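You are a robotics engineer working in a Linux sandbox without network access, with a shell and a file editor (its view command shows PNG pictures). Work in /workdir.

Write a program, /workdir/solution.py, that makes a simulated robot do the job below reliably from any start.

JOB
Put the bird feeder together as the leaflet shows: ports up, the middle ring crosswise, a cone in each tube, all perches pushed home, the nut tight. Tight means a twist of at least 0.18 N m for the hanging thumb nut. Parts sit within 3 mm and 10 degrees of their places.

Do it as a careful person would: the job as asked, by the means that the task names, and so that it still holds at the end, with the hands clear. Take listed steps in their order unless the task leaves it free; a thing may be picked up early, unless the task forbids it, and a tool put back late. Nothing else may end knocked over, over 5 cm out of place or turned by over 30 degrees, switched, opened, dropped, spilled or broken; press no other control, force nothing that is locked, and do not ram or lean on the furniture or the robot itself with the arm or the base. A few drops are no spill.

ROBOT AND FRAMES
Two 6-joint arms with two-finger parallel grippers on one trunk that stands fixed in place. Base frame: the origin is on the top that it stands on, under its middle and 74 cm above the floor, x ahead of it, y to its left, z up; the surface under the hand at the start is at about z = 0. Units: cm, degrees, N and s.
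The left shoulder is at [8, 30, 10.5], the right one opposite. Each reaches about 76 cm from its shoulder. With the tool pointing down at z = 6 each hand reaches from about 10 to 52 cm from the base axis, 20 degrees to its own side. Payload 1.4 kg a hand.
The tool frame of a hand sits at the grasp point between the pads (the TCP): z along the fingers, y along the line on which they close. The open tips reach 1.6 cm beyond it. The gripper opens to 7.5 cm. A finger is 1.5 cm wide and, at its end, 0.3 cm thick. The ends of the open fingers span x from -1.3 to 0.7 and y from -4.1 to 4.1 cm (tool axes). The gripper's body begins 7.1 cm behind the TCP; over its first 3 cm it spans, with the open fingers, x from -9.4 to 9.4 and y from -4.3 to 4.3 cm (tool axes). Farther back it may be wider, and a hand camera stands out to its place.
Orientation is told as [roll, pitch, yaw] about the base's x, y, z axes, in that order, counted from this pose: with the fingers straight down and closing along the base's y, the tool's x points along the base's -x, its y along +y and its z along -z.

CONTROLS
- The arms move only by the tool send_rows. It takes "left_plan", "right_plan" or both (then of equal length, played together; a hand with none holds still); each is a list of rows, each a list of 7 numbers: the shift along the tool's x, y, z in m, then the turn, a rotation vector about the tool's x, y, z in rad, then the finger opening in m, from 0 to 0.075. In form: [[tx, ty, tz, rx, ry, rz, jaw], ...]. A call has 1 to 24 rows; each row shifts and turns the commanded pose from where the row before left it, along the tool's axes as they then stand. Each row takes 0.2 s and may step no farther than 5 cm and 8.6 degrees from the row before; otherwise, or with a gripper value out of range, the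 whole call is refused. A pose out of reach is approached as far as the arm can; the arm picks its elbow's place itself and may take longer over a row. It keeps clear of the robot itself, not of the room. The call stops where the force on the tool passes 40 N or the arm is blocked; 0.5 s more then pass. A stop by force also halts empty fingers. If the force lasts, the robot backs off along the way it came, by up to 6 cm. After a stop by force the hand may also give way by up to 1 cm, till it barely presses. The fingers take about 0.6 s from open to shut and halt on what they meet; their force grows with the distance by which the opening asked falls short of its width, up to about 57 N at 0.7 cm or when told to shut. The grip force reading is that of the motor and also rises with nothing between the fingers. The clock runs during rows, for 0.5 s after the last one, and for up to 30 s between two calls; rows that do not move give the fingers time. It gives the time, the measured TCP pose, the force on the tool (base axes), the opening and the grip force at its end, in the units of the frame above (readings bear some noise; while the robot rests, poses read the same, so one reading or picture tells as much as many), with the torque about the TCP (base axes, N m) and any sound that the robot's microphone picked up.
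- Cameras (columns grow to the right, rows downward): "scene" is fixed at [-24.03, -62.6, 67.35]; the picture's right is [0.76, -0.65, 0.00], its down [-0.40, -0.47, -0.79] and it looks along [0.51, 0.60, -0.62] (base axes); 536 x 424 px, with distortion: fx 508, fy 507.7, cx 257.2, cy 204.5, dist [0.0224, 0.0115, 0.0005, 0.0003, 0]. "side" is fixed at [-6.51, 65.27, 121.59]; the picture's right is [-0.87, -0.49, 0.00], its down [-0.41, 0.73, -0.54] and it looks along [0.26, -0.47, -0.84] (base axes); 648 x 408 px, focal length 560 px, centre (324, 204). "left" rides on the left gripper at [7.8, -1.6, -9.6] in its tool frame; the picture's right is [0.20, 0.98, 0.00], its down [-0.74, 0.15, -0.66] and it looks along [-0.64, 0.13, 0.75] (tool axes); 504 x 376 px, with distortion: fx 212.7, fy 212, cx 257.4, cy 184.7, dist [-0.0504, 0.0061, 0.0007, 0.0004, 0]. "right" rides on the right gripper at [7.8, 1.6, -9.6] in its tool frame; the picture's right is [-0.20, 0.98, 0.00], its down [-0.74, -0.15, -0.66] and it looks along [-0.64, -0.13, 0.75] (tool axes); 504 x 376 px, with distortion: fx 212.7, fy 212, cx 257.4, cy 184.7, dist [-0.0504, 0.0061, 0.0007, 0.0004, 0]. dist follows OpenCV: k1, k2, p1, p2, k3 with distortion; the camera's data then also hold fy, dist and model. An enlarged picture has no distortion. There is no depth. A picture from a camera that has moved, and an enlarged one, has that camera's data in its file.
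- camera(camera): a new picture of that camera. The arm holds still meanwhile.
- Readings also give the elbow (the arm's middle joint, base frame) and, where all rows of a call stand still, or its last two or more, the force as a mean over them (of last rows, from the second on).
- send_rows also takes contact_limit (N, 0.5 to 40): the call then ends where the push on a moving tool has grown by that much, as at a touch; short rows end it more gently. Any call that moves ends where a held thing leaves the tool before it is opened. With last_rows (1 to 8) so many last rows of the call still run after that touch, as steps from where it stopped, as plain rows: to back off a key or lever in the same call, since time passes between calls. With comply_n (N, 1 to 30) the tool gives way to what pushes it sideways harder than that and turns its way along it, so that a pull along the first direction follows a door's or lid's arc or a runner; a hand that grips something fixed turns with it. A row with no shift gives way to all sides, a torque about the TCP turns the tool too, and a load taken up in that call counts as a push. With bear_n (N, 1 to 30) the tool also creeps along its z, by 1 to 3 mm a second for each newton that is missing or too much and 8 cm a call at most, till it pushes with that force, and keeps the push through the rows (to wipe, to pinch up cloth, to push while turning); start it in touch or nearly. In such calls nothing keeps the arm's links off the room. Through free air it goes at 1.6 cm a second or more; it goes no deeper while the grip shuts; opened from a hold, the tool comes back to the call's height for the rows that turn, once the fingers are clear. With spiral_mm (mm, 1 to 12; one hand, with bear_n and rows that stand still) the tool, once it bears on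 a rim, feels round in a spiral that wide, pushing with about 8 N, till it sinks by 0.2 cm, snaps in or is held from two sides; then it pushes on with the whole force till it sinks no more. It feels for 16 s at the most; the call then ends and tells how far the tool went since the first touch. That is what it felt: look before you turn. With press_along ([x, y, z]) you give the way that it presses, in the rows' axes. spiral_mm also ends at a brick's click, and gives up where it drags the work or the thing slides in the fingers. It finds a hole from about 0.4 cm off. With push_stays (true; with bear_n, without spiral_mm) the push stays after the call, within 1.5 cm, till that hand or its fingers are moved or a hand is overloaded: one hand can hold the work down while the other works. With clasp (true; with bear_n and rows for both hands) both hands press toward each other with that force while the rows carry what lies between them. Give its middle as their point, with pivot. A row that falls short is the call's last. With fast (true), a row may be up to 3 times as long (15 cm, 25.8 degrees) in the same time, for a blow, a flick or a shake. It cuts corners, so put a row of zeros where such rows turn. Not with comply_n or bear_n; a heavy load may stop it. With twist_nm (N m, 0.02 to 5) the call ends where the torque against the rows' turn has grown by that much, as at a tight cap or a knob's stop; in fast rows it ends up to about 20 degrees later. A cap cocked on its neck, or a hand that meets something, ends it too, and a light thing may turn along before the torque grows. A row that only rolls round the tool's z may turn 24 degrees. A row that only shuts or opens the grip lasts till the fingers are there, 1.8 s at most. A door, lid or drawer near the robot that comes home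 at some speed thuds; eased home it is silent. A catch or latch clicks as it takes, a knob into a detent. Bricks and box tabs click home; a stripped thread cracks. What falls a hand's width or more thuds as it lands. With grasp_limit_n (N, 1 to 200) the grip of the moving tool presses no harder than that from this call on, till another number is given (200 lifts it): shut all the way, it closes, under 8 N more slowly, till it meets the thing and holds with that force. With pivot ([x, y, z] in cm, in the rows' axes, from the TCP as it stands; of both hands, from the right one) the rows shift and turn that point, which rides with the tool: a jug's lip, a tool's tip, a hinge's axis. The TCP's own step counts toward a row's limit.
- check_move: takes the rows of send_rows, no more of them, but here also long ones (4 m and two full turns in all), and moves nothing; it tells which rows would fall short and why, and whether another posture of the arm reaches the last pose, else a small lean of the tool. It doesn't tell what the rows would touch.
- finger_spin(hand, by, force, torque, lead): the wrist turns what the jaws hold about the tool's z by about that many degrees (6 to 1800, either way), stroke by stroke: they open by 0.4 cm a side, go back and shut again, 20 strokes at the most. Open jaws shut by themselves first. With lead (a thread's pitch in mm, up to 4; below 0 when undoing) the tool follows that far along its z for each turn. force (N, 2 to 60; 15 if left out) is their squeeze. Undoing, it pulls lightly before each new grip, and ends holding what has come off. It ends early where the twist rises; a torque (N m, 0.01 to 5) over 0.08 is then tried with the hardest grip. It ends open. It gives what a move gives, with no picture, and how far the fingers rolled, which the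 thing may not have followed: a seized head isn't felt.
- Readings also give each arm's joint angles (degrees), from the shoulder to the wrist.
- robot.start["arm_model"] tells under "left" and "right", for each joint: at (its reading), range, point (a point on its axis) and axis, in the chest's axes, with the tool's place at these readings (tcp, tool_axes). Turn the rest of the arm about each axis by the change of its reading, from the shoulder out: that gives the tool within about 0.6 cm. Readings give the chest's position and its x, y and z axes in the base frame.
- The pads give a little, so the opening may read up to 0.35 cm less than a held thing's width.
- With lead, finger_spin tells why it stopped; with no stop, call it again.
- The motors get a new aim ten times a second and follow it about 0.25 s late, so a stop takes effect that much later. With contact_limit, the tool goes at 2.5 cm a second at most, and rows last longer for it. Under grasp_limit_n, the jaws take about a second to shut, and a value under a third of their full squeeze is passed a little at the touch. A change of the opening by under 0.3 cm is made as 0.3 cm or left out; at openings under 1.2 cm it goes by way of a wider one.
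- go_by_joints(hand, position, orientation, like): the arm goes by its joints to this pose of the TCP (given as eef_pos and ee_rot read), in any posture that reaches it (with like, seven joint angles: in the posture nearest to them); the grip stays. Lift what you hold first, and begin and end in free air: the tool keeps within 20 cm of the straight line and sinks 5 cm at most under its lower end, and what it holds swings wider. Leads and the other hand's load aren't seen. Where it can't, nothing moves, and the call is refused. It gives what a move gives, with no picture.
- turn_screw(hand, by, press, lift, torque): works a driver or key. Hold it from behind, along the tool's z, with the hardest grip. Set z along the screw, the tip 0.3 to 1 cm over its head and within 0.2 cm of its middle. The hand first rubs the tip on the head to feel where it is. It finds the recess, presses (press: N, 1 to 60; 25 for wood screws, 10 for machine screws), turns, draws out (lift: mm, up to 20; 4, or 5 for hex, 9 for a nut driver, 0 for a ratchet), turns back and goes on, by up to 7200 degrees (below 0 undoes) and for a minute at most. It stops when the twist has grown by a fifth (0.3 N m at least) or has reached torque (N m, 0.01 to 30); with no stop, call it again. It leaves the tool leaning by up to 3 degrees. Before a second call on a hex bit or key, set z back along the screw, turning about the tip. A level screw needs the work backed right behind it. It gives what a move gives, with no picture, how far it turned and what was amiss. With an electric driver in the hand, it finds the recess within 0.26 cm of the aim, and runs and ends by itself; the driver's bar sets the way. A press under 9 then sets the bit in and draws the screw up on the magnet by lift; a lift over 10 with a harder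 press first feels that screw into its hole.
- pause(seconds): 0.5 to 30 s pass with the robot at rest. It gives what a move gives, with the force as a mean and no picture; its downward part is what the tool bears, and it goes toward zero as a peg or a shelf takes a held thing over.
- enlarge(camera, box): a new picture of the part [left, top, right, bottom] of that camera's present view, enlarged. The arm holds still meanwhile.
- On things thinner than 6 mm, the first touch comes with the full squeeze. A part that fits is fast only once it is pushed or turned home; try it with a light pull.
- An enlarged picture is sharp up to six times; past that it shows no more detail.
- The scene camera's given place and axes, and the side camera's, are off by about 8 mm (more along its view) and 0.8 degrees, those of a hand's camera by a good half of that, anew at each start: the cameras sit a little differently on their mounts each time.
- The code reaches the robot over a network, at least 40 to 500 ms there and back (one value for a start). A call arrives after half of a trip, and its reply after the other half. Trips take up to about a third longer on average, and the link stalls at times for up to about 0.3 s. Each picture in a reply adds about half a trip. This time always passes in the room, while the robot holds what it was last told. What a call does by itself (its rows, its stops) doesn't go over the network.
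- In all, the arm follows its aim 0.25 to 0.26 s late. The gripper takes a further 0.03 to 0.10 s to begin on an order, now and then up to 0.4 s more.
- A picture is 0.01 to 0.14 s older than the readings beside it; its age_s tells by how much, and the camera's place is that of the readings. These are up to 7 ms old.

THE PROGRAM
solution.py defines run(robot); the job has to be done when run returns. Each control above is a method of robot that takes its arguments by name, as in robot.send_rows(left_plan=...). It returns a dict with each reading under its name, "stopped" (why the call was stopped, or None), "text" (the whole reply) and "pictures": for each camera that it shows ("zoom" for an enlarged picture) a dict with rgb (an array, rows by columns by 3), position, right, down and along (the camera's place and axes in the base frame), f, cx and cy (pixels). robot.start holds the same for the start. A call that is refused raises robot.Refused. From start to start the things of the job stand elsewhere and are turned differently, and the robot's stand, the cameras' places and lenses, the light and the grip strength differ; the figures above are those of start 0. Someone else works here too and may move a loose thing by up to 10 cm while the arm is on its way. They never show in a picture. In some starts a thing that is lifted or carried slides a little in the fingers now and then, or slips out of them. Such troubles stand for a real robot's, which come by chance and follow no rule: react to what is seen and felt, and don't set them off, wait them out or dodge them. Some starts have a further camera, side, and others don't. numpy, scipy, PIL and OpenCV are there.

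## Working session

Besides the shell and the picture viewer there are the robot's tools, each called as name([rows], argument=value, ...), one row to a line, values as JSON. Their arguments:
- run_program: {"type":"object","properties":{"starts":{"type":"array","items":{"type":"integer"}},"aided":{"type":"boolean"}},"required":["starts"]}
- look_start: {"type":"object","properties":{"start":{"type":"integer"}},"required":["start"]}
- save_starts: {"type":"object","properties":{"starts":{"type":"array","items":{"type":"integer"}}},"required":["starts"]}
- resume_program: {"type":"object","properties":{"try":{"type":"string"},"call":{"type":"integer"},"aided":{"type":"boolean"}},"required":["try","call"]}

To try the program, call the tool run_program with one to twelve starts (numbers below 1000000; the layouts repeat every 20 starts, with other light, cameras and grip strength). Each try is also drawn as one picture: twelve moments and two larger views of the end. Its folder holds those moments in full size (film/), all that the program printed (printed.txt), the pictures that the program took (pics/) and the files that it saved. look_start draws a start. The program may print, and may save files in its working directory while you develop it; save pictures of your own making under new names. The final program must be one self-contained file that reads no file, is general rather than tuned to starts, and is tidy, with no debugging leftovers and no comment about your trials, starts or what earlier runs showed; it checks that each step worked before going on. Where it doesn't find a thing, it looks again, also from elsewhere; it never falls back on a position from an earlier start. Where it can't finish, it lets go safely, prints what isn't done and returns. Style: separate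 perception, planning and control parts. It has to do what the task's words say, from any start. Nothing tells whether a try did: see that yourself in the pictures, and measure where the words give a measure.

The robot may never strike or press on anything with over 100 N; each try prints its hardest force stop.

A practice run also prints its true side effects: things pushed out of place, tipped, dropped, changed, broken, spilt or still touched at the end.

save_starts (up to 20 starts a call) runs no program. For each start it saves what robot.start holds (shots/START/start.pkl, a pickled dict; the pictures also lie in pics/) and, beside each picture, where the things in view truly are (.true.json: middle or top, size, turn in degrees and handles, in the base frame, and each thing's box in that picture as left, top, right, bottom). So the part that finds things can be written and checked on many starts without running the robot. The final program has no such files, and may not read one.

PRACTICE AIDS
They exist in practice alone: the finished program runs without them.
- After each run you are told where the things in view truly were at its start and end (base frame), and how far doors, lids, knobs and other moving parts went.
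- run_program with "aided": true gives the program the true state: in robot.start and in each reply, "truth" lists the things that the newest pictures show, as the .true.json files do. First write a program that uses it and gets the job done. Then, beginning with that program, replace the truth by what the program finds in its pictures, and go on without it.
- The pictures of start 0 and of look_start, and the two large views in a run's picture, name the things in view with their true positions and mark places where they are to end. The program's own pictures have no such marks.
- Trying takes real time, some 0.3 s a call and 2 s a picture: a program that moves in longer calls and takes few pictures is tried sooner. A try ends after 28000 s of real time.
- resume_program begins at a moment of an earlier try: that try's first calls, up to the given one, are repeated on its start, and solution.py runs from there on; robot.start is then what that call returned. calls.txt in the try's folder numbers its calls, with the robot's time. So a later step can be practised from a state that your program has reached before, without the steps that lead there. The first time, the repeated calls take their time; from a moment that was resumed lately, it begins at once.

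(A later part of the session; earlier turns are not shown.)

```bash
cd /workdir; cat src/20_camera.py src/30_fit.py
```

```text
# ======================================================================================
# Perception: pictures and the calibration of the arms
# ======================================================================================

def doubt(shifts, degrees):
    """How far a pose may be off, along and about three axes."""
    return np.r_[np.ones(3) * shifts, np.radians(np.ones(3) * degrees)]


CAMERA_DOUBT = doubt(0.7, 0.4)
VIEW_DOUBT = doubt(0.07, 0.15)
SURE = doubt(0.003, 0.01)


class View:
    """A picture with its lens and the pose of its camera (x right, y down, z ahead)."""

    def __init__(self, picture):
        self.rgb = np.ascontiguousarray(picture["rgb"], np.uint8)
        self.size = np.array(self.rgb.shape[1::-1])
        self.focal = np.array([picture["f"], picture.get("fy", picture["f"])], float)
        self.centre = np.array([picture["cx"], picture["cy"]], float) - 0.5
        self.lens = np.array(picture.get("dist", np.zeros(5)), float)
        axes = orthonormal([picture["right"], picture["down"], picture["along"]])
        self.pose = make_pose(axes, picture["position"])
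        self.hand = self.q = None       # the arm that carries the camera, and its joint readings
        self.blinds = []                # (shape, pose) of the fingers when it was taken
        self._ridges = {}

    @property
    def eye(self):
        return self.pose[:3, 3]

    def move(self, change):
        self.pose = change @ self.pose
        self.blinds = [(shape, change @ pose) for shape, pose in self.blinds[:3]] + self.blinds[3:]

    def project(self, points):
        local = (np.asarray(points) - self.eye) @ self.pose[:3, :3]
        depth = np.maximum(local[..., 2], 1e-3)
        x, y = np.clip(local[..., 0] / depth, -3, 3), np.clip(local[..., 1] / depth, -3, 3)
        k1, k2, p1, p2, k3 = self.lens
        r2 = x * x + y * y
        radial = 1 + r2 * (k1 + r2 * (k2 + r2 * k3))
        bent = [x * radial + 2 * p1 * x * y + p2 * (r2 + 2 * x * x),
                y * radial + 2 * p2 * x * y + p1 * (r2 + 2 * y * y)]
        return np.stack(bent, -1) * self.focal + self.centre

    def local_rays(self, pixels):
        bent = (np.reshape(pixels, (-1, 1, 2)) - self.centre) / self.focal
        flat = cv2.undistortPointsIter(bent, np.eye(3), self.lens, None, None, (3, 30, 1e-9))
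        return unit(np.c_[flat[:, 0], np.ones(len(flat))])

    def on_level(self, pixels, height):
        """Where the pixels' rays meet the level plane at that height."""
        rays = self.local_rays(pixels) @ self.pose[:3, :3].T
        return self.eye + rays * ((height - self.eye[2]) / np.minimum(rays[:, 2:], -1e-3))

    def shows(self, pixels, border=0):
        return np.all((pixels >= border) & (pixels <= self.size - 1 - border), axis=-1)

    def frame(self, points):
        """The part of the picture, of its own proportions, that holds the points."""
        pixels = np.clip(self.project(points), 0, self.size)
        half = self.size / 2 * np.clip(((np.ptp(pixels, axis=0) + 30) / self.size).max(), 1 / 6, 1)
        middle = np.clip((pixels.min(0) + pixels.max(0)) / 2, half, self.size - half)
        return [int(round(edge)) for edge in (*(middle - half), *(middle + half))]

    @cached_property
    def hsv(self):
        return cv2.cvtColor(cv2.GaussianBlur(np.float32(self.rgb / 255), (0, 0), 1), cv2.COLOR_RGB2HSV)

    @cached_property
    def free(self):
        """1 for each pixel that the camera's own fingers leave free, else 0."""
        free = np.ones(self.rgb.shape[:2], np.float32)
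        for shape, pose in self.blinds[:2]:
            for corners in self.project(transform(pose, shape.faces)):
                cv2.fillConvexPoly(free, np.int32(corners), 0)
        return cv2.erode(free, np.ones((5, 5)))

    @cached_property
    def edges(self):
        """Each pixel's colour gradient, as its size times (cos, sin) of twice its direction."""
        smooth = cv2.GaussianBlur(np.float32(self.rgb + 8.0) ** 0.7, (0, 0), 1.0)
        smooth = smooth @ np.float32([[0.6, 0.6, 0.6], [1.4, -1.4, 0], [0.8, 0.8, -1.6]]).T
        right, down = cv2.Scharr(smooth, -1, 1, 0), cv2.Scharr(smooth, -1, 0, 1)
        doubled = np.dstack([np.sum(right ** 2 - down ** 2, 2), 2 * np.sum(right * down, 2)])
        return doubled / np.sqrt(norm(doubled, axis=2, keepdims=True) + 1e-6)

    @cached_property
    def grain(self):
        """The strength of edges that are mere noise."""
        return max(2.5 * np.percentile(norm(self.edges[::3, ::3], axis=2), 20), 5)

    def ridges(self, width):
        """The crests of the edges, of strength 1 at most, fading off over so many pixels."""
        width = max(1, round(width))
        if width not in self._ridges:
            size = norm(self.edges, axis=2)
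            angle = np.arctan2(self.edges[..., 1], self.edges[..., 0]) / 2
            slopes = [np.int16(size * along) for along in (np.cos(angle), np.sin(angle))]
            crest = cv2.Canny(*slopes, 1.5 * self.grain, 2.5 * self.grain, L2gradient=True) > 0
            crest[0, 0] = True
            gap, nearest = cv2.distanceTransformWithLabels(np.uint8(~crest), cv2.DIST_L2, 3,
                                                           labelType=cv2.DIST_LABEL_PIXEL)
            crests = self.edges[crest] / (size[crest, None] + 0.5 * self.grain)
            fading = np.exp(-0.25 * (gap[..., None] / width) ** 2)
            self._ridges[width] = np.float32(crests[nearest - 1] * fading)
        return self._ridges[width]


def find_features(view):
    """Rays (camera axes) and descriptors of the picture's features."""
    grey = cv2.cvtColor(view.rgb, cv2.COLOR_RGB2GRAY)
    points, descriptors = cv2.SIFT_create(1200, contrastThreshold=0.02).detectAndCompute(grey, None)
    if len(points) < 2:
        return np.zeros((0, 3)), np.zeros((0, 128))
    rays = view.local_rays(np.array([point.pt for point in points]) - 0.25)
    return rays, np.sqrt(descriptors / descriptors.sum(1, keepdims=True))


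def match_features(first, second):
    """Pairs of rays that see the same spot of the room from two places."""
    if min(len(first[0]), len(second[0])) < 20:
        return None
    likeness = first[1] @ second[1].T
    best = likeness.argmax(1)
    gaps = np.sqrt(np.maximum(2 - 2 * np.partition(likeness, -2, axis=1)[:, -2:], 0))
    sure = (gaps[:, 1] < 0.8 * gaps[:, 0]) & (likeness.argmax(0)[best] == np.arange(len(best)))
    sure &= norm(first[0] - second[0][best], axis=1) > 0.015       # not riding with the camera
    a, b = first[0][sure], second[0][best[sure]]
    if len(a) < 14:
        return None
    _, fits = cv2.findEssentialMat(a[:, :2] / a[:, 2:], b[:, :2] / b[:, 2:], np.eye(3),
                                   cv2.RANSAC, 0.999, 0.006, 300)
    if fits is None or fits.sum() < 12:
        return None
    return a[fits[:, 0] > 0], b[fits[:, 0] > 0]


def epipolar_system(pose_a, pose_b, rays_a, rays_b, scale):
    """Normal equations in two cameras' steps that bring matched rays to meet, and their misses."""
    a, b = rays_a @ pose_a[:3, :3].T, rays_b @ pose_b[:3, :3].T
    baseline = pose_b[:3, 3] - pose_a[:3, 3]
    across_a, across_b = np.cross(baseline, a), np.cross(baseline, b)
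    size = np.sqrt(np.sum(across_a ** 2 + across_b ** 2, 1, keepdims=True))
    miss = np.sum(across_a * b, 1, keepdims=True) / size
    by_shift = np.cross(a, b) - miss / size * (np.cross(a, across_a) + np.cross(b, across_b))
    weight = 1 / np.hypot(2 * scale, 2 * miss)
    rows = np.c_[-by_shift, np.cross(across_b, a), by_shift, np.cross(b, across_a)] * weight / size
    return rows.T @ rows, rows.T @ (miss * weight)[:, 0], miss[:, 0]


def match_views(views):
    """(first view, second view, matched rays) for all pairs of views that overlap."""
    features = [find_features(view) for view in views]
    pairs = [(i, j, match_features(features[i], features[j]))
             for i, j in itertools.combinations(range(len(views)), 2)]
    return [(i, j, rays) for i, j, rays in pairs if rays is not None]


def calibrate_arms(arms, views, pairs):
    """Finds what the readings of each arm are off by, such that all the hands' views agree.

    Returns, for each arm, the joints' offsets, the camera's pose on the tool and the shift of the
    arm's foot.
    """
    if len(pairs) < max(len(views), 20):
        raise Trouble("too few views overlap to calibrate the arms")
    arm_doubt = np.r_[np.radians([2, 1, 1, 4, 4, 4]), CAMERA_DOUBT, [1.5, 1.5, 0.4]]
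    play = np.radians([0.1, 0.05, 0.05, 0.05, 0.1, 0.1])
    stiffness = np.r_[np.tile(arm_doubt, len(arms)), np.tile(play, len(views))] ** -2
    values = np.zeros(len(stiffness))
    by_arm, by_view = values[:15 * len(arms)].reshape(-1, 15), values[15 * len(arms):].reshape(-1, 6)
    for scale in np.r_[np.geomspace(0.05, 0.0015, 12), [0.0015] * 12]:
        poses, chain_rule = [], np.zeros((len(views), 6, len(values)))
        for i, view in enumerate(views):
            k = [arm.name for arm in arms].index(view.hand)
            chain, mount = arms[k].motors, nudged(arms[k].mount, by_arm[k, 6:12])
            q = view.q + by_arm[k, :6] + chain.sag(view.q) + by_view[i]
            pose, by_joint = chain.jacobian(q, mount)
            poses.append(shift(by_arm[k, 12:]) @ pose)
            by_mount = np.kron(np.eye(2), pose[:3, :3] @ mount[:3, :3].T)
            chain_rule[i, :, 15 * k:15 * k + 15] = np.c_[by_joint, by_mount, np.eye(6, 3)]
            chain_rule[i, :, 15 * len(arms) + 6 * i:][:, :6] = by_joint
        curvature, slope, misses = np.zeros((6 * len(views),) * 2), np.zeros(6 * len(views)), []
        for i, j, rays in pairs:
            block, pull, miss = epipolar_system(poses[i], poses[j], *rays, scale)
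            places = np.r_[6 * i:6 * i + 6, 6 * j:6 * j + 6]
            curvature[np.ix_(places, places)] += block
            slope[places] += pull
            misses.append(miss)
        chain_rule = chain_rule.reshape(-1, len(values))
        values -= np.linalg.solve(chain_rule.T @ curvature @ chain_rule + np.diag(stiffness),
                                  chain_rule.T @ slope + stiffness * values)
    print("cal", len(pairs), np.degrees(np.median(np.abs(np.concatenate(misses)))).round(3), np.degrees(by_view.std(0)), *[f"\n   {np.degrees(v[:6])} {v[6:9]} {np.degrees(v[9:12])} {v[12:]}" for v in by_arm])  # DEV
    if np.median(np.abs(np.concatenate(misses))) > 0.003:
        raise Trouble("the views don't agree on a calibration of the arms")
    return [(v[:6], nudged(arm.mount, v[6:12]), v[12:]) for arm, v in zip(arms, by_arm)]


def triangulate(views, pairs):
    """The spots of the room where matched rays meet at a fair angle."""
    spots = []
    for i, j, rays in pairs:
        a, b = rays[0] @ views[i].pose[:3, :3].T, rays[1] @ views[j].pose[:3, :3].T
        baseline, normal = views[j].eye - views[i].eye, np.cross(a, b)
        depth = np.sum(np.cross(baseline, b) * normal, 1) / np.sum(normal ** 2, 1)
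        good = (norm(normal, axis=1) > 0.2) & (depth > 12) & (np.abs(unit(normal) @ baseline) < 0.3)
        spots.append((views[i].eye + a * depth[:, None])[good])
    return np.concatenate(spots)


# ======================================================================================
# Perception: fitting shapes to the edges in pictures
# ======================================================================================

@dataclass(eq=False)
class Guess:
    """Where a shape is thought to be. Its doubt counts along the given axes."""
    shape: Shape
    pose: np.ndarray
    doubt: np.ndarray
    axes: np.ndarray = field(default_factory=lambda: np.eye(3))
    support: float = 0.0                # the share of its edges that the pictures show


def unhidden(points, view, blinds):
    """Which points are in the picture with none of the (shape, pose) in front of them."""
    seen = view.shows(view.project(points), 2) & ((points - view.eye) @ view.pose[:3, 2] > 1)
    for shape, pose in blinds:
        back = inverse(pose)
        seen[seen] = ~shape.hides(transform(back, points[seen]), transform(back, view.eye))
    return seen


def visible_marks(shape, pose, view, others=(), most=220):
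    marks = shape.outline(transform(inverse(pose), view.eye))
    marks = marks[view.shows(view.project(transform(pose, shape.marks[marks])))][:3 * most]
    blinds = [*view.blinds, *others, (shape, pose)]
    return marks[unhidden(transform(pose, shape.marks[marks]), view, blinds)][:most]


def project_marks(shape, pose, marks, view):
    """Their places, their pixels, the edges' normals there, and the pixels along these per cm."""
    points, tangents = transform(pose, shape.marks[marks]), shape.tangents[marks] @ pose[:3, :3].T
    pixels = view.project(points)
    normals = unit(view.project(points + 0.01 * tangents) - pixels)[:, ::-1] * [1, -1]
    across = unit(np.cross(points - view.eye, tangents))
    gain = np.sum((view.project(points + 0.01 * across) - pixels) * normals, 1) / 0.01
    return points, pixels, normals, across * gain[:, None]


def read_pixels(image, pixels):
    return cv2.remap(image, pixels.astype(np.float32), None, cv2.INTER_LINEAR)


def edge_strength(edges, pixels, normals):
    """For rows of pixels, each row with one normal: how strong an edge runs across it."""
    doubled = np.c_[normals[:, 0] ** 2 - normals[:, 1] ** 2, 2 * normals[:, 0] * normals[:, 1]]
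    return np.einsum("nkd,nd->nk", read_pixels(edges, pixels), doubled)


def nearest_edges(view, pixels, normals, reach):
    """How many pixels along each normal the likeliest edge lies, and how sure that is."""
    span = np.ceil(min(2.5 * reach.max(), 40)) + 1
    steps = np.arange(-span, span + 1)
    across = pixels[:, None] + steps[:, None] * normals[:, None]
    along = normals[:, None, ::-1] * [1, -1]
    line = sum(edge_strength(view.edges, across + k * along, normals) for k in (-2.5, 0, 2.5)) / 2
    before, here, after = line[:, :-2], line[:, 1:-1], line[:, 2:]
    peak = (here >= before) & (here > after) & (here > view.grain)
    offsets = steps[1:-1] + (after - before) / np.where(peak, 4 * here - 2 * before - 2 * after, 1e9)
    sureness = np.where(peak, 1 - view.grain / np.maximum(here, view.grain), 0)
    sureness *= np.exp(-0.5 * (offsets / reach[:, None]) ** 2)
    best = np.arange(len(pixels)), sureness.argmax(1)
    return offsets[best], sureness[best]


def fit(guesses, views, reach=0.15, view_doubts=None):
    """Moves the guesses till their edges lie on those in the views, from about reach cm off."""
    bodies = [*guesses, *views]
    starts = [body.pose for body in bodies]
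    axes = [np.kron(np.eye(2), guess.axes) for guess in guesses] + [np.eye(6)] * len(views)
    view_doubts = view_doubts or [VIEW_DOUBT if len(views) > 1 else SURE] * len(views)
    stiffness = np.concatenate([guess.doubt for guess in guesses] + view_doubts) ** -2
    steps = np.zeros((len(bodies), 6))
    pairs = list(itertools.product(enumerate(guesses), enumerate(views, len(guesses))))
    for lap, slack in enumerate(np.r_[np.geomspace(reach, 0.02, 9), 0.02, 0.02, 0.02]):
        if lap % 6 == 0:
            marks = [visible_marks(guess.shape, guess.pose, view,
                                   [(other.shape, other.pose) for other in guesses if other is not guess])
                     for (_, guess), (_, view) in pairs]
        curvature, slope = np.diag(stiffness), -stiffness * steps.ravel()
        found, sought = np.zeros((2, len(guesses)))
        for ((i, guess), (j, view)), chosen in zip(pairs, marks):
            if len(chosen) < 3:
                continue
            points, pixels, normals, gains = project_marks(guess.shape, guess.pose, chosen, view)
            spread = np.hypot(slack * norm(gains, axis=1), 0.9)
            offsets, sureness = nearest_edges(view, pixels, normals, spread)
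            rows = np.zeros((len(chosen), *steps.shape))
            rows[:, i] = np.c_[gains, np.cross(points - guess.pose[:3, 3], gains)] @ axes[i]
            rows[:, j] = -np.c_[gains, np.cross(points - view.eye, gains)]
            rows = rows.reshape(len(chosen), -1)
            weighted = rows.T * sureness / spread ** 2 * min(1, 60 / len(chosen))
            curvature, slope = curvature + weighted @ rows, slope + weighted @ offsets
            found[i], sought[i] = found[i] + sureness.sum(), sought[i] + len(chosen)
        steps += np.linalg.solve(curvature, slope).reshape(steps.shape)
        for body, start, frame, step in zip(bodies, starts, axes, steps):
            body.pose = nudged(start, frame @ step)
    for guess, share in zip(guesses, found / np.maximum(sought, 20)):
        guess.support = share
    DEV.fit(guesses, views, marks)  # DEV
    for view, start in zip(views, starts[len(guesses):]):
        view.pose = start


def scan(shape, pose, views, offsets, blur, others=()):
    """How well the shape's edges meet those in the views when it is shifted by each offset."""
    total, count = np.zeros(len(offsets)), 0
    for view in views:
        marks = visible_marks(shape, pose, view, others, 100)
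        if len(marks) > 2:
            points, _, normals, gains = project_marks(shape, pose, marks, view)
            ridges = view.ridges(blur * np.median(norm(gains, axis=1)))
            strength = edge_strength(ridges, view.project(points[:, None] + offsets), normals)
            total, count = total + np.sum(np.maximum(strength, 0) ** 2, 0), count + len(marks)
    return total / max(count, 20)


def lattice(first, second, radius, step):
    """Offsets on a square grid along two directions."""
    ticks = np.arange(-int(radius / step), int(radius / step) + 1) * step
    return (ticks[:, None, None] * first + ticks[:, None] * second).reshape(-1, 3)


def slab(radius, step):
    """Offsets on three level grids, close over each other."""
    return np.concatenate([lattice(X, Y, radius, step) + height * Z for height in (-0.24, 0, 0.24)])


def cube(radius, step):
    ticks = np.arange(-round(radius / step), round(radius / step) + 1) * step
    return np.array(list(itertools.product(ticks, repeat=3)))


def best_match(shape, poses, views, offsets, blur, loyalty=0.0):
    """The score and the pose that the views bear out best, of the poses shifted by the offsets.

    With loyalty, the first pose as it stands wins unless another is better by that share.
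    """
    matches, lengths = [], norm(offsets, axis=1)
    for pose in poses:
        strangeness = np.maximum(np.sqrt(lengths / max(lengths.max(), 0.1)), 0.4 * bool(matches))
        scores = scan(shape, pose, views, offsets, blur) * (1 - loyalty * strangeness)
        matches.append((scores.max(), shift(offsets[scores.argmax()]) @ pose))
    return max(matches, key=lambda match: match[0])
```

```bash
cd /workdir; cat src/40_find.py
```

```text
# ======================================================================================
# Perception: finding the things
# ======================================================================================

CELL = 0.25
TABLE = np.dstack([*np.mgrid[4:62:CELL, -76:76:CELL], np.zeros((232, 608))])
TEAL = (165, 0.08, 0.45), (205, 0.34, 1)
STANDING = doubt([0.5, 0.5, 0.15], [1, 1, 8])
RESTING = doubt([0.5, 0.5, 0.25], [0.3, 0.3, 6])
UPRIGHT = doubt([0.5, 0.5, 0.25], 0.3)
IN_HAND = doubt([0.3, 0.1, 0.3], [3, 6, 5])


def coloured(view, colour):
    """1 for each pixel of that colour, else 0."""
    return np.float32(cv2.inRange(view.hsv, *map(np.float32, colour)) > 0)


def colour_map(views, colour, height):
    """For each cell of the table, the share of the views that show the colour at that height."""
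    cells, votes, weights = TABLE + height * Z, 0, 0
    for view in views:
        pixels, rays = view.project(cells), view.eye - cells
        weight = read_pixels(view.free, pixels) * (-rays @ view.pose[:3, 2] > 1)
        weight *= np.maximum(rays[..., 2], 0) / norm(rays, axis=2) ** 3 * view.focal[0] ** 2
        votes, weights = votes + weight * read_pixels(coloured(view, colour), pixels), weights + weight
    return np.float32(votes / (weights + 2))


def spot_dish(views):
    """Roughly where the base stands, by its wide green dish; None if no view shows it."""
    window = round(1.4 * DISH_RADIUS / CELL)
    share = cv2.blur(colour_map(views, BASE.colour, 1.2), (window, window))
    share[(TABLE[..., 0] < 12) | (TABLE[..., 0] > 52) | (np.abs(TABLE[..., 1]) > 45)] = 0
    print("dish", share.max())  # DEV
    return TABLE.reshape(-1, 3)[share.argmax()] if share.max() > 0.45 else None


def find_trays(views):
    """The corners of each tray, anticlockwise."""
    teal = np.uint8(colour_map(views, TEAL, TRAY_RIM - 0.2) > 0.5)
    teal = cv2.morphologyEx(teal, cv2.MORPH_CLOSE, np.ones((3, 3)))
    trays = []
    for outline in cv2.findContours(teal.T.copy(), cv2.RETR_EXTERNAL, cv2.CHAIN_APPROX_SIMPLE)[0]:
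        if cv2.contourArea(outline) * CELL ** 2 > 300:
            trays.append(TABLE[0, 0, :2] + CELL * cv2.boxPoints(cv2.minAreaRect(outline)))
    return trays


def colour_spots(kind, views):
    """Places where something of the kind's colour and size lies, the likeliest first."""
    share = colour_map(views, kind.colour, TRAY_FLOOR + transform(kind.rests[0], kind.middle)[2])
    wider = round((2 * kind.radius + 1.5) / CELL)
    share = cv2.morphologyEx(share, cv2.MORPH_TOPHAT, np.ones((wider, wider)))
    share = cv2.GaussianBlur(share, (0, 0), 0.5 * kind.span / CELL)
    peaks = (share == cv2.dilate(share, np.ones((9, 9)))) & (share > 0.25 * kind.radius / kind.span)
    return TABLE[peaks][np.argsort(-share[peaks])]


def best_views(views, point, count):
    """The views that show the point in most detail."""
    showing = [view for view in views if unhidden(point[None], view, view.blinds)[0]]
    return sorted(showing, key=lambda view: norm(point - view.eye) / view.focal[0])[:count]


def ways_to_lie(kind, rests, spot):
    return [shift(spot) @ turn(Z, yaw) @ rest for rest in rests
            for yaw in range(0, kind.period if rest[2, 2] == 1 else 180 if kind in (PERCH, TUBE) else 360, 10)]


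def match_near(kind, rests, spot, views, radius):
    """How well the views show such a part lying within radius of the spot, and its pose."""
    step = np.clip(kind.radius / 6, 0.2, 0.3)
    return best_match(kind.shape, ways_to_lie(kind, rests, spot), views, lattice(X, Y, radius, step), 0.6 * step)


def loop_score(pose, views):
    """How well the views show the wire loop on a nut in that pose."""
    whole = NUT.shape.joined(LOOP)
    loop = whole.only(whole.marks[:, 2] > NUT.height + 0.5)
    return best_match(loop, [pose @ turn(Z, roll) for roll in range(0, 180, 10)], views, cube(0.1, 0.1), 0.05)[0]


def find_loose_nut(spot, views):
    """A guess, from close views, at the way in which the nut lies near the spot."""
    matches = [best_match(NUT.shape, [pose], views, slab(1.8, 0.15), 0.1) for pose in ways_to_lie(NUT, NUT.rests, spot)]
    guesses = [Guess(NUT.shape, pose, RESTING) for _, pose in sorted(matches, key=lambda match: -match[0])[:8]]
    for guess in guesses:
        fit([guess], views)
    best = max(guesses, key=lambda guess: guess.support)
    flipped = Guess(NUT.shape, best.pose @ shift(2 * Z) @ turn(X, 180), RESTING)
    fit([flipped], views)
    print("   resting", [(round(heading(g.pose[:3, 2])) if abs(g.pose[2, 2]) < 0.9 else "up", round(float(g.support), 2), round(float(loop_score(g.pose, views)), 2)) for g in (best, flipped)])  # DEV
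    return max(best, flipped, key=lambda guess: guess.support + loop_score(guess.pose, views))


def tint(kind, pose, views):
    """The share of such a part's surface that has its colour in the views."""
    points, shares = transform(pose, kind.shape.sample(300)), [np.zeros(1)]
    for view in views:
        pixels = view.project(points[unhidden(points, view, [*view.blinds, (kind.shape, pose)])])
        if len(pixels):
            shares.append(read_pixels(coloured(view, kind.colour), pixels[None])[0])
    return np.concatenate(shares).mean()


def seek(kind, rests, views, scene, count):
    """Guesses at so many parts of the kind, apart from the known parts, the best first."""
    if kind is TUBE:
        spots, radius = TABLE[::24, ::24].reshape(-1, 3), 3.2
        spots = spots[scene.inside_trays(spots) > -1]
    else:
        spots, radius = colour_spots(kind, views)[:count + 8], 1
    matches = [match_near(kind, rests, spot, best_views(views, spot + Z, 4), radius)
               for spot in spots + scene.level(spots)[:, None] * Z if scene.vacant(spot + Z, -radius)]
    found = []
    for _, pose in sorted(matches, key=lambda match: -match[0]):
        middle = transform(pose, kind.middle)
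        apart = all(norm(transform(other.pose, kind.middle) - middle) > 1.5 * kind.radius for other in found)
        if len(found) < count + 2 and apart and scene.vacant(middle, 0.5 * kind.radius):
            found.append(Guess(kind.shape, pose, STANDING))
            fit(found[-1:], best_views(views, middle, 5))
    tints = {guess: tint(kind, guess.pose, best_views(views, guess.pose[:3, 3] + Z, 5)) for guess in found}
    found.sort(key=lambda guess: -guess.support - 0.5 * tints[guess])
    print("  seek", kind.name, " ".join("%.2f/%.2f(%.1f %.1f %.2f)" % (g.support, tints[g], *transform(g.pose, kind.middle)) for g in found))  # DEV
    return [guess for guess in found if guess.support > kind.proof and tints[guess] > 0.25][:count]


def find_leaflet(spots):
    """Points all over the upright board that most of the high spots lie on; None without one."""
    spots = spots[(spots[:, 2] > 3) & (spots[:, 2] < 35) & (spots[:, 0] > 35) & (spots[:, 0] < 75)]
    chance, best = np.random.default_rng(0), spots[:0]
    for _ in range(300 * (len(spots) > 60)):
        a, b, c = chance.choice(spots, 3, replace=False)
        normal = unit(np.cross(b - a, c - a))
        if abs(normal[0]) > 0.6:
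            best = max(best, spots[np.abs((spots - a) @ normal) < 0.7], key=len)
    if len(best) < 60:
        return None
    normal = np.linalg.svd(best - best.mean(0), full_matrices=False)[2][2]
    across = unit(np.cross(Z, normal))
    up = np.cross(normal, across)
    foot = best.mean(0) - up * best.mean(0)[2] / up[2]
    left, right = np.percentile((best - foot) @ across, [2, 98])
    print("leaflet", len(spots), len(best), foot, up, left, right)  # DEV
    return np.array([foot + a * across + b * up
                     for a in np.arange(left - 6, right + 7, 1.5) for b in np.arange(0, 36, 1.5)])


def find_base(views, lean):
    """The pose of the base, free to lean by about so many degrees."""
    spot = spot_dish(views)
    if spot is not None:
        views = list(dict.fromkeys(best_views(views, spot + Z, 5) + best_views(views, spot + 22 * Z, 4)))
        guess = Guess(BASE.shape, match_near(BASE, BASE.rests, spot, views, 2)[1], doubt(1, [lean, lean, 8]))
        fit([guess], views, 0.4)
        print("  base", guess.pose[:3, 3], round(guess.support, 2))  # DEV
        if guess.support > BASE.proof:
            return guess.pose
    raise Trouble("the hands' views don't show the base")


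def table_tilt(scene):
    """The change of frame that brings the parts, as they were seen, to lie on the level table."""
    middles = np.array([part.middle for part in scene.parts])
    rise = [part.middle[2] - transform(scene.rested(part.kind, part.pose), part.kind.middle)[2]
            for part in scene.parts]
    rows = np.c_[middles[:, :2], np.ones(len(rise))]
    slope = np.linalg.solve(rows.T @ rows + np.diag([10, 10, 0]), rows.T @ rise)
    print("level", np.degrees(slope[:2]), slope[2].round(2), rise - rows @ slope)  # DEV
    return nudged(np.eye(4), np.array([0, 0, -slope[2], -slope[1], slope[0], 0]))


def spins(part, angles):
    """The part's pose, and the same turned about the vertical by these angles where that shows."""
    angles = angles if part.kind.period > 1 or abs(part.place[2, 2]) < 0.9 else ()
    return [shift(part.middle) @ turn(Z, angle) @ shift(-part.middle) @ part.place for angle in (0, *angles)]


def find_lying(part, view):
    """A guess at a part that lies about where it was seen before."""
    _, pose = best_match(part.kind.shape, spins(part, (-10, -5, 5, 10)), [view], slab(1.5, 0.12), 0.08, 0.1)
    guess = Guess(part.kind.shape, pose, RESTING)
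    fit([guess], [view], 0.1)
    print("   lying", part.kind.name, difference(guess.pose, part.place) / doubt(1, 1), "%.2f/%.2f" % (guess.support, tint(part.kind, guess.pose, [view])))  # DEV
    return guess


def find_stack(base, views, radius=1.5, angle=16):
    """A guess at the base with what is on it, shifted and turned by so much at most."""
    shape = base.kind.shape
    guess = Guess(shape, best_match(shape, [base.place], views, slab(radius, 0.14), 0.09, 0.1)[1], UPRIGHT)
    fit([guess], views, 0.12)
    if base.kind is not BASE:
        perches = shape.only((norm(shape.marks[:, :2], axis=1) > 3) & (np.abs(shape.marks[:, 2] - 9) < 7))
        poses = [guess.pose @ turn(Z, yaw) for yaw in sorted(range(-angle, angle + 1), key=abs)]
        guess.pose = best_match(perches, poses, views, lattice(X, Y, 0.1, 0.1), 0.08, 0.15)[1]
        fit([guess], views, 0.08)
    print("   stack", difference(guess.pose, base.place) / doubt(1, 1), "%.2f" % guess.support)  # DEV
    return guess


def held_matches(part, view):
    """(score, pose) for each pitch that a part may have taken in the fingers, by its own hand's view."""
    tool, matches = part.carrier.place, []
    pivot, offsets = tool @ shift(FINGER_TIPS), lattice(tool[:3, 0], tool[:3, 2], 1.0, 0.1)
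    for pitch in (0, -3, 3, -6, 6, -9, 9, -13, 13):
        poses = [pivot @ turn(Y, pitch) @ inverse(pivot) @ part.place @ turn(Z, spin)
                 for spin in ((0, -4, 4, -8, 8) if part.kind.period > 1 else (0,))]
        score, pose = best_match(part.kind.shape, poses, [view], offsets, 0.07, 0.25)
        matches.append((score * (1 - 0.04 * abs(pitch) ** 0.5), pose))
    return sorted(matches, key=lambda match: -match[0])


def find_held(part, view):
    guess = Guess(part.kind.shape, held_matches(part, view)[0][1], IN_HAND, part.carrier.place[:3, :3])
    fit([guess], [view], 0.1)
    print("   held", part.kind.name, difference(inverse(part.carrier.place) @ guess.pose, part.pose) / doubt(1, 1), "%.2f/%.2f" % (guess.support, tint(part.kind, guess.pose, [view])), part.carrier.width)  # DEV
    return guess


def sight_axes(point, view):
    """Three axes, of which the first runs along the line of sight to the point."""
    return np.linalg.svd((point - view.eye)[None])[2].T


def relate(part, target, own_view, other_view, loose=True, height=0.0):
    """Sees a held part and its target, near that height on it, in the views of the two hands.

    The two arms' reckonings differ a little, so the target is told in that of the part's arm.
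    A part that is still loose of its target may have slid in the fingers. Returns the guesses at both.
    """
    shape, offsets = part.kind.shape, cube(1.2, 0.12)
    if target.carrier:
        rough = fine = target.kind.shape
        target_pose = held_matches(target, other_view)[0][1]
    else:
        rough, fine = (target.kind.shape.focused(height, spread) for spread in (3, 1))
        across = sight_axes(transform(target.place, height * Z), other_view).T[1:]
        _, target_pose = best_match(rough, [target.place], [other_view], lattice(*across, 1.2, 0.1), 0.07, 0.15)
    agreement, options = scan(rough, target_pose, [own_view], -offsets, 0.07, [(shape, part.place)]), []
    for score, pose in held_matches(part, own_view) if loose else [(0, part.place)]:
        scores = score + agreement + scan(shape, pose, [other_view], offsets, 0.07) - 0.1 * np.sum(offsets ** 2, 1)
        options.append((scores.max(), offsets[scores.argmax()], pose))
    _, offset, pose = max(options, key=lambda option: option[0])
    other_view.move(shift(-offset))
    guesses = [Guess(shape, pose, doubt([0.2, 0.04, 0.04], [0.5, 1.3, 1.3]) * (1 if loose else 0.3),
                     sight_axes(pose[:3, 3], own_view)),
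               Guess(fine, shift(-offset) @ target_pose, doubt(0.3, 1 if target.carrier else 0.4))]
    fit(guesses, [own_view, other_view], 0.08, [SURE, doubt(0.3, 0.4)])
    print("      relate", offset, round(_, 2), np.array([g.support for g in guesses]), difference(guesses[0].pose, part.place) / doubt(1, 1))  # DEV
    return guesses


def perch_depth(ring, side, view):
    """How deep a perch is in the ring's socket, by a view from its side; None if there is none."""
    offsets = cube(1, 0.14)
    whole = ring.kind.shape.joined(PERCH.shape, socket_pose(side, SOCKET_DEPTH))
    guess = Guess(whole, best_match(whole, [ring.place], [view], offsets, 0.08, 0.1)[1], doubt(0.3, 1))
    fit([guess], [view], 0.1)
    mouth = guess.pose @ socket_pose(side, 0)
    axis = mouth[:3, 2]
    offsets = lattice(axis, 0.2 * unit(np.cross(axis, ring.middle - view.eye)), 1.0, 0.04) - 0.8 * axis
    score, pose = best_match(PERCH_END, [mouth], [view], offsets, 0.04)
    print("   depth", round(guess.support, 2), round(score, 2), (inverse(mouth) @ pose)[:3, 3])  # DEV
    return -(inverse(mouth) @ pose)[2, 3] if score > 0.25 else None


def find_threaded(part, base, views):
    """A guess at a part that may be anywhere on the rod above its present pose."""
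    for view in views:
        view.move(base.place @ inverse(find_stack(base, [view], angle=0).pose))
    rise = np.arange(-0.3, ROD_TOP - part.place[2, 3], 0.15)
    offsets = (lattice(X, Y, 0.3, 0.15) + rise[:, None, None] * Z).reshape(-1, 3)
    leans = [shift(part.middle) @ turn(direction(azimuth), lean) @ shift(-part.middle) @ part.place
             for azimuth in range(0, 360, 45) for lean in (7, 15)]
    _, pose = best_match(part.kind.shape, spins(part, (-5, 5)) + leans, views, offsets, 0.08, 0.25)
    guesses = [Guess(part.kind.shape, pose, doubt(0.2, 3)), Guess(base.kind.shape, base.place, SURE)]
    fit(guesses, views, 0.1, [doubt(0.2, 0.3)] * len(views))
    e = inverse(part.place) @ guesses[0].pose; print("   seated", e[:3, 3], np.degrees(e[:2, 2]), round(heading(e[:3, 0])), np.array([g.support for g in guesses]))  # DEV
    return guesses[0]


def is_seated(kind, error):
    """Whether a part that is seen that far off its seat is in its place."""
    if kind in (ROOF, WASHER, NUT): return True  # DEV
    return (norm(transform(error, kind.middle)[:2]) < 0.28 and error[2, 3] < (0.6 if kind is NUT else 0.2)
            and angle_between(error[:3, 2], Z) < 7 and abs(wrapped(heading(error[:3, 0]), kind.period)) < 30)


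def find_screwed_nut(spot, views):
    """A guess at the nut on the rod's thread, near the spot."""
    guess = Guess(NUT.shape, best_match(NUT.shape, [shift(spot)], views, cube(1.2, 0.12), 0.07, 0.1)[1], doubt(0.3, 2))
    fit([guess], views, 0.1)
    print("   nut", guess.pose[:3, 3], np.degrees(guess.pose[:2, 2]), round(guess.support, 2))  # DEV
    return guess


def base_shift(base, view):
    """Where the view shows the base, if that is plainly not where it was; else None."""
    near, _ = best_match(base.kind.shape, [base.place], [view], lattice(X, Y, 2 if view.hand else 3.25, 0.25), 0.15)
    far, pose = best_match(base.kind.shape, [base.place], [view], lattice(X, Y, 12, 0.3), 0.15)
    DEV.notes.append(("shift", DEV.calls, view.hand, near, far, pose[:3, 3] - base.place[:3, 3]))  # DEV
    return pose if far > 1.3 * near + 0.05 else None
```

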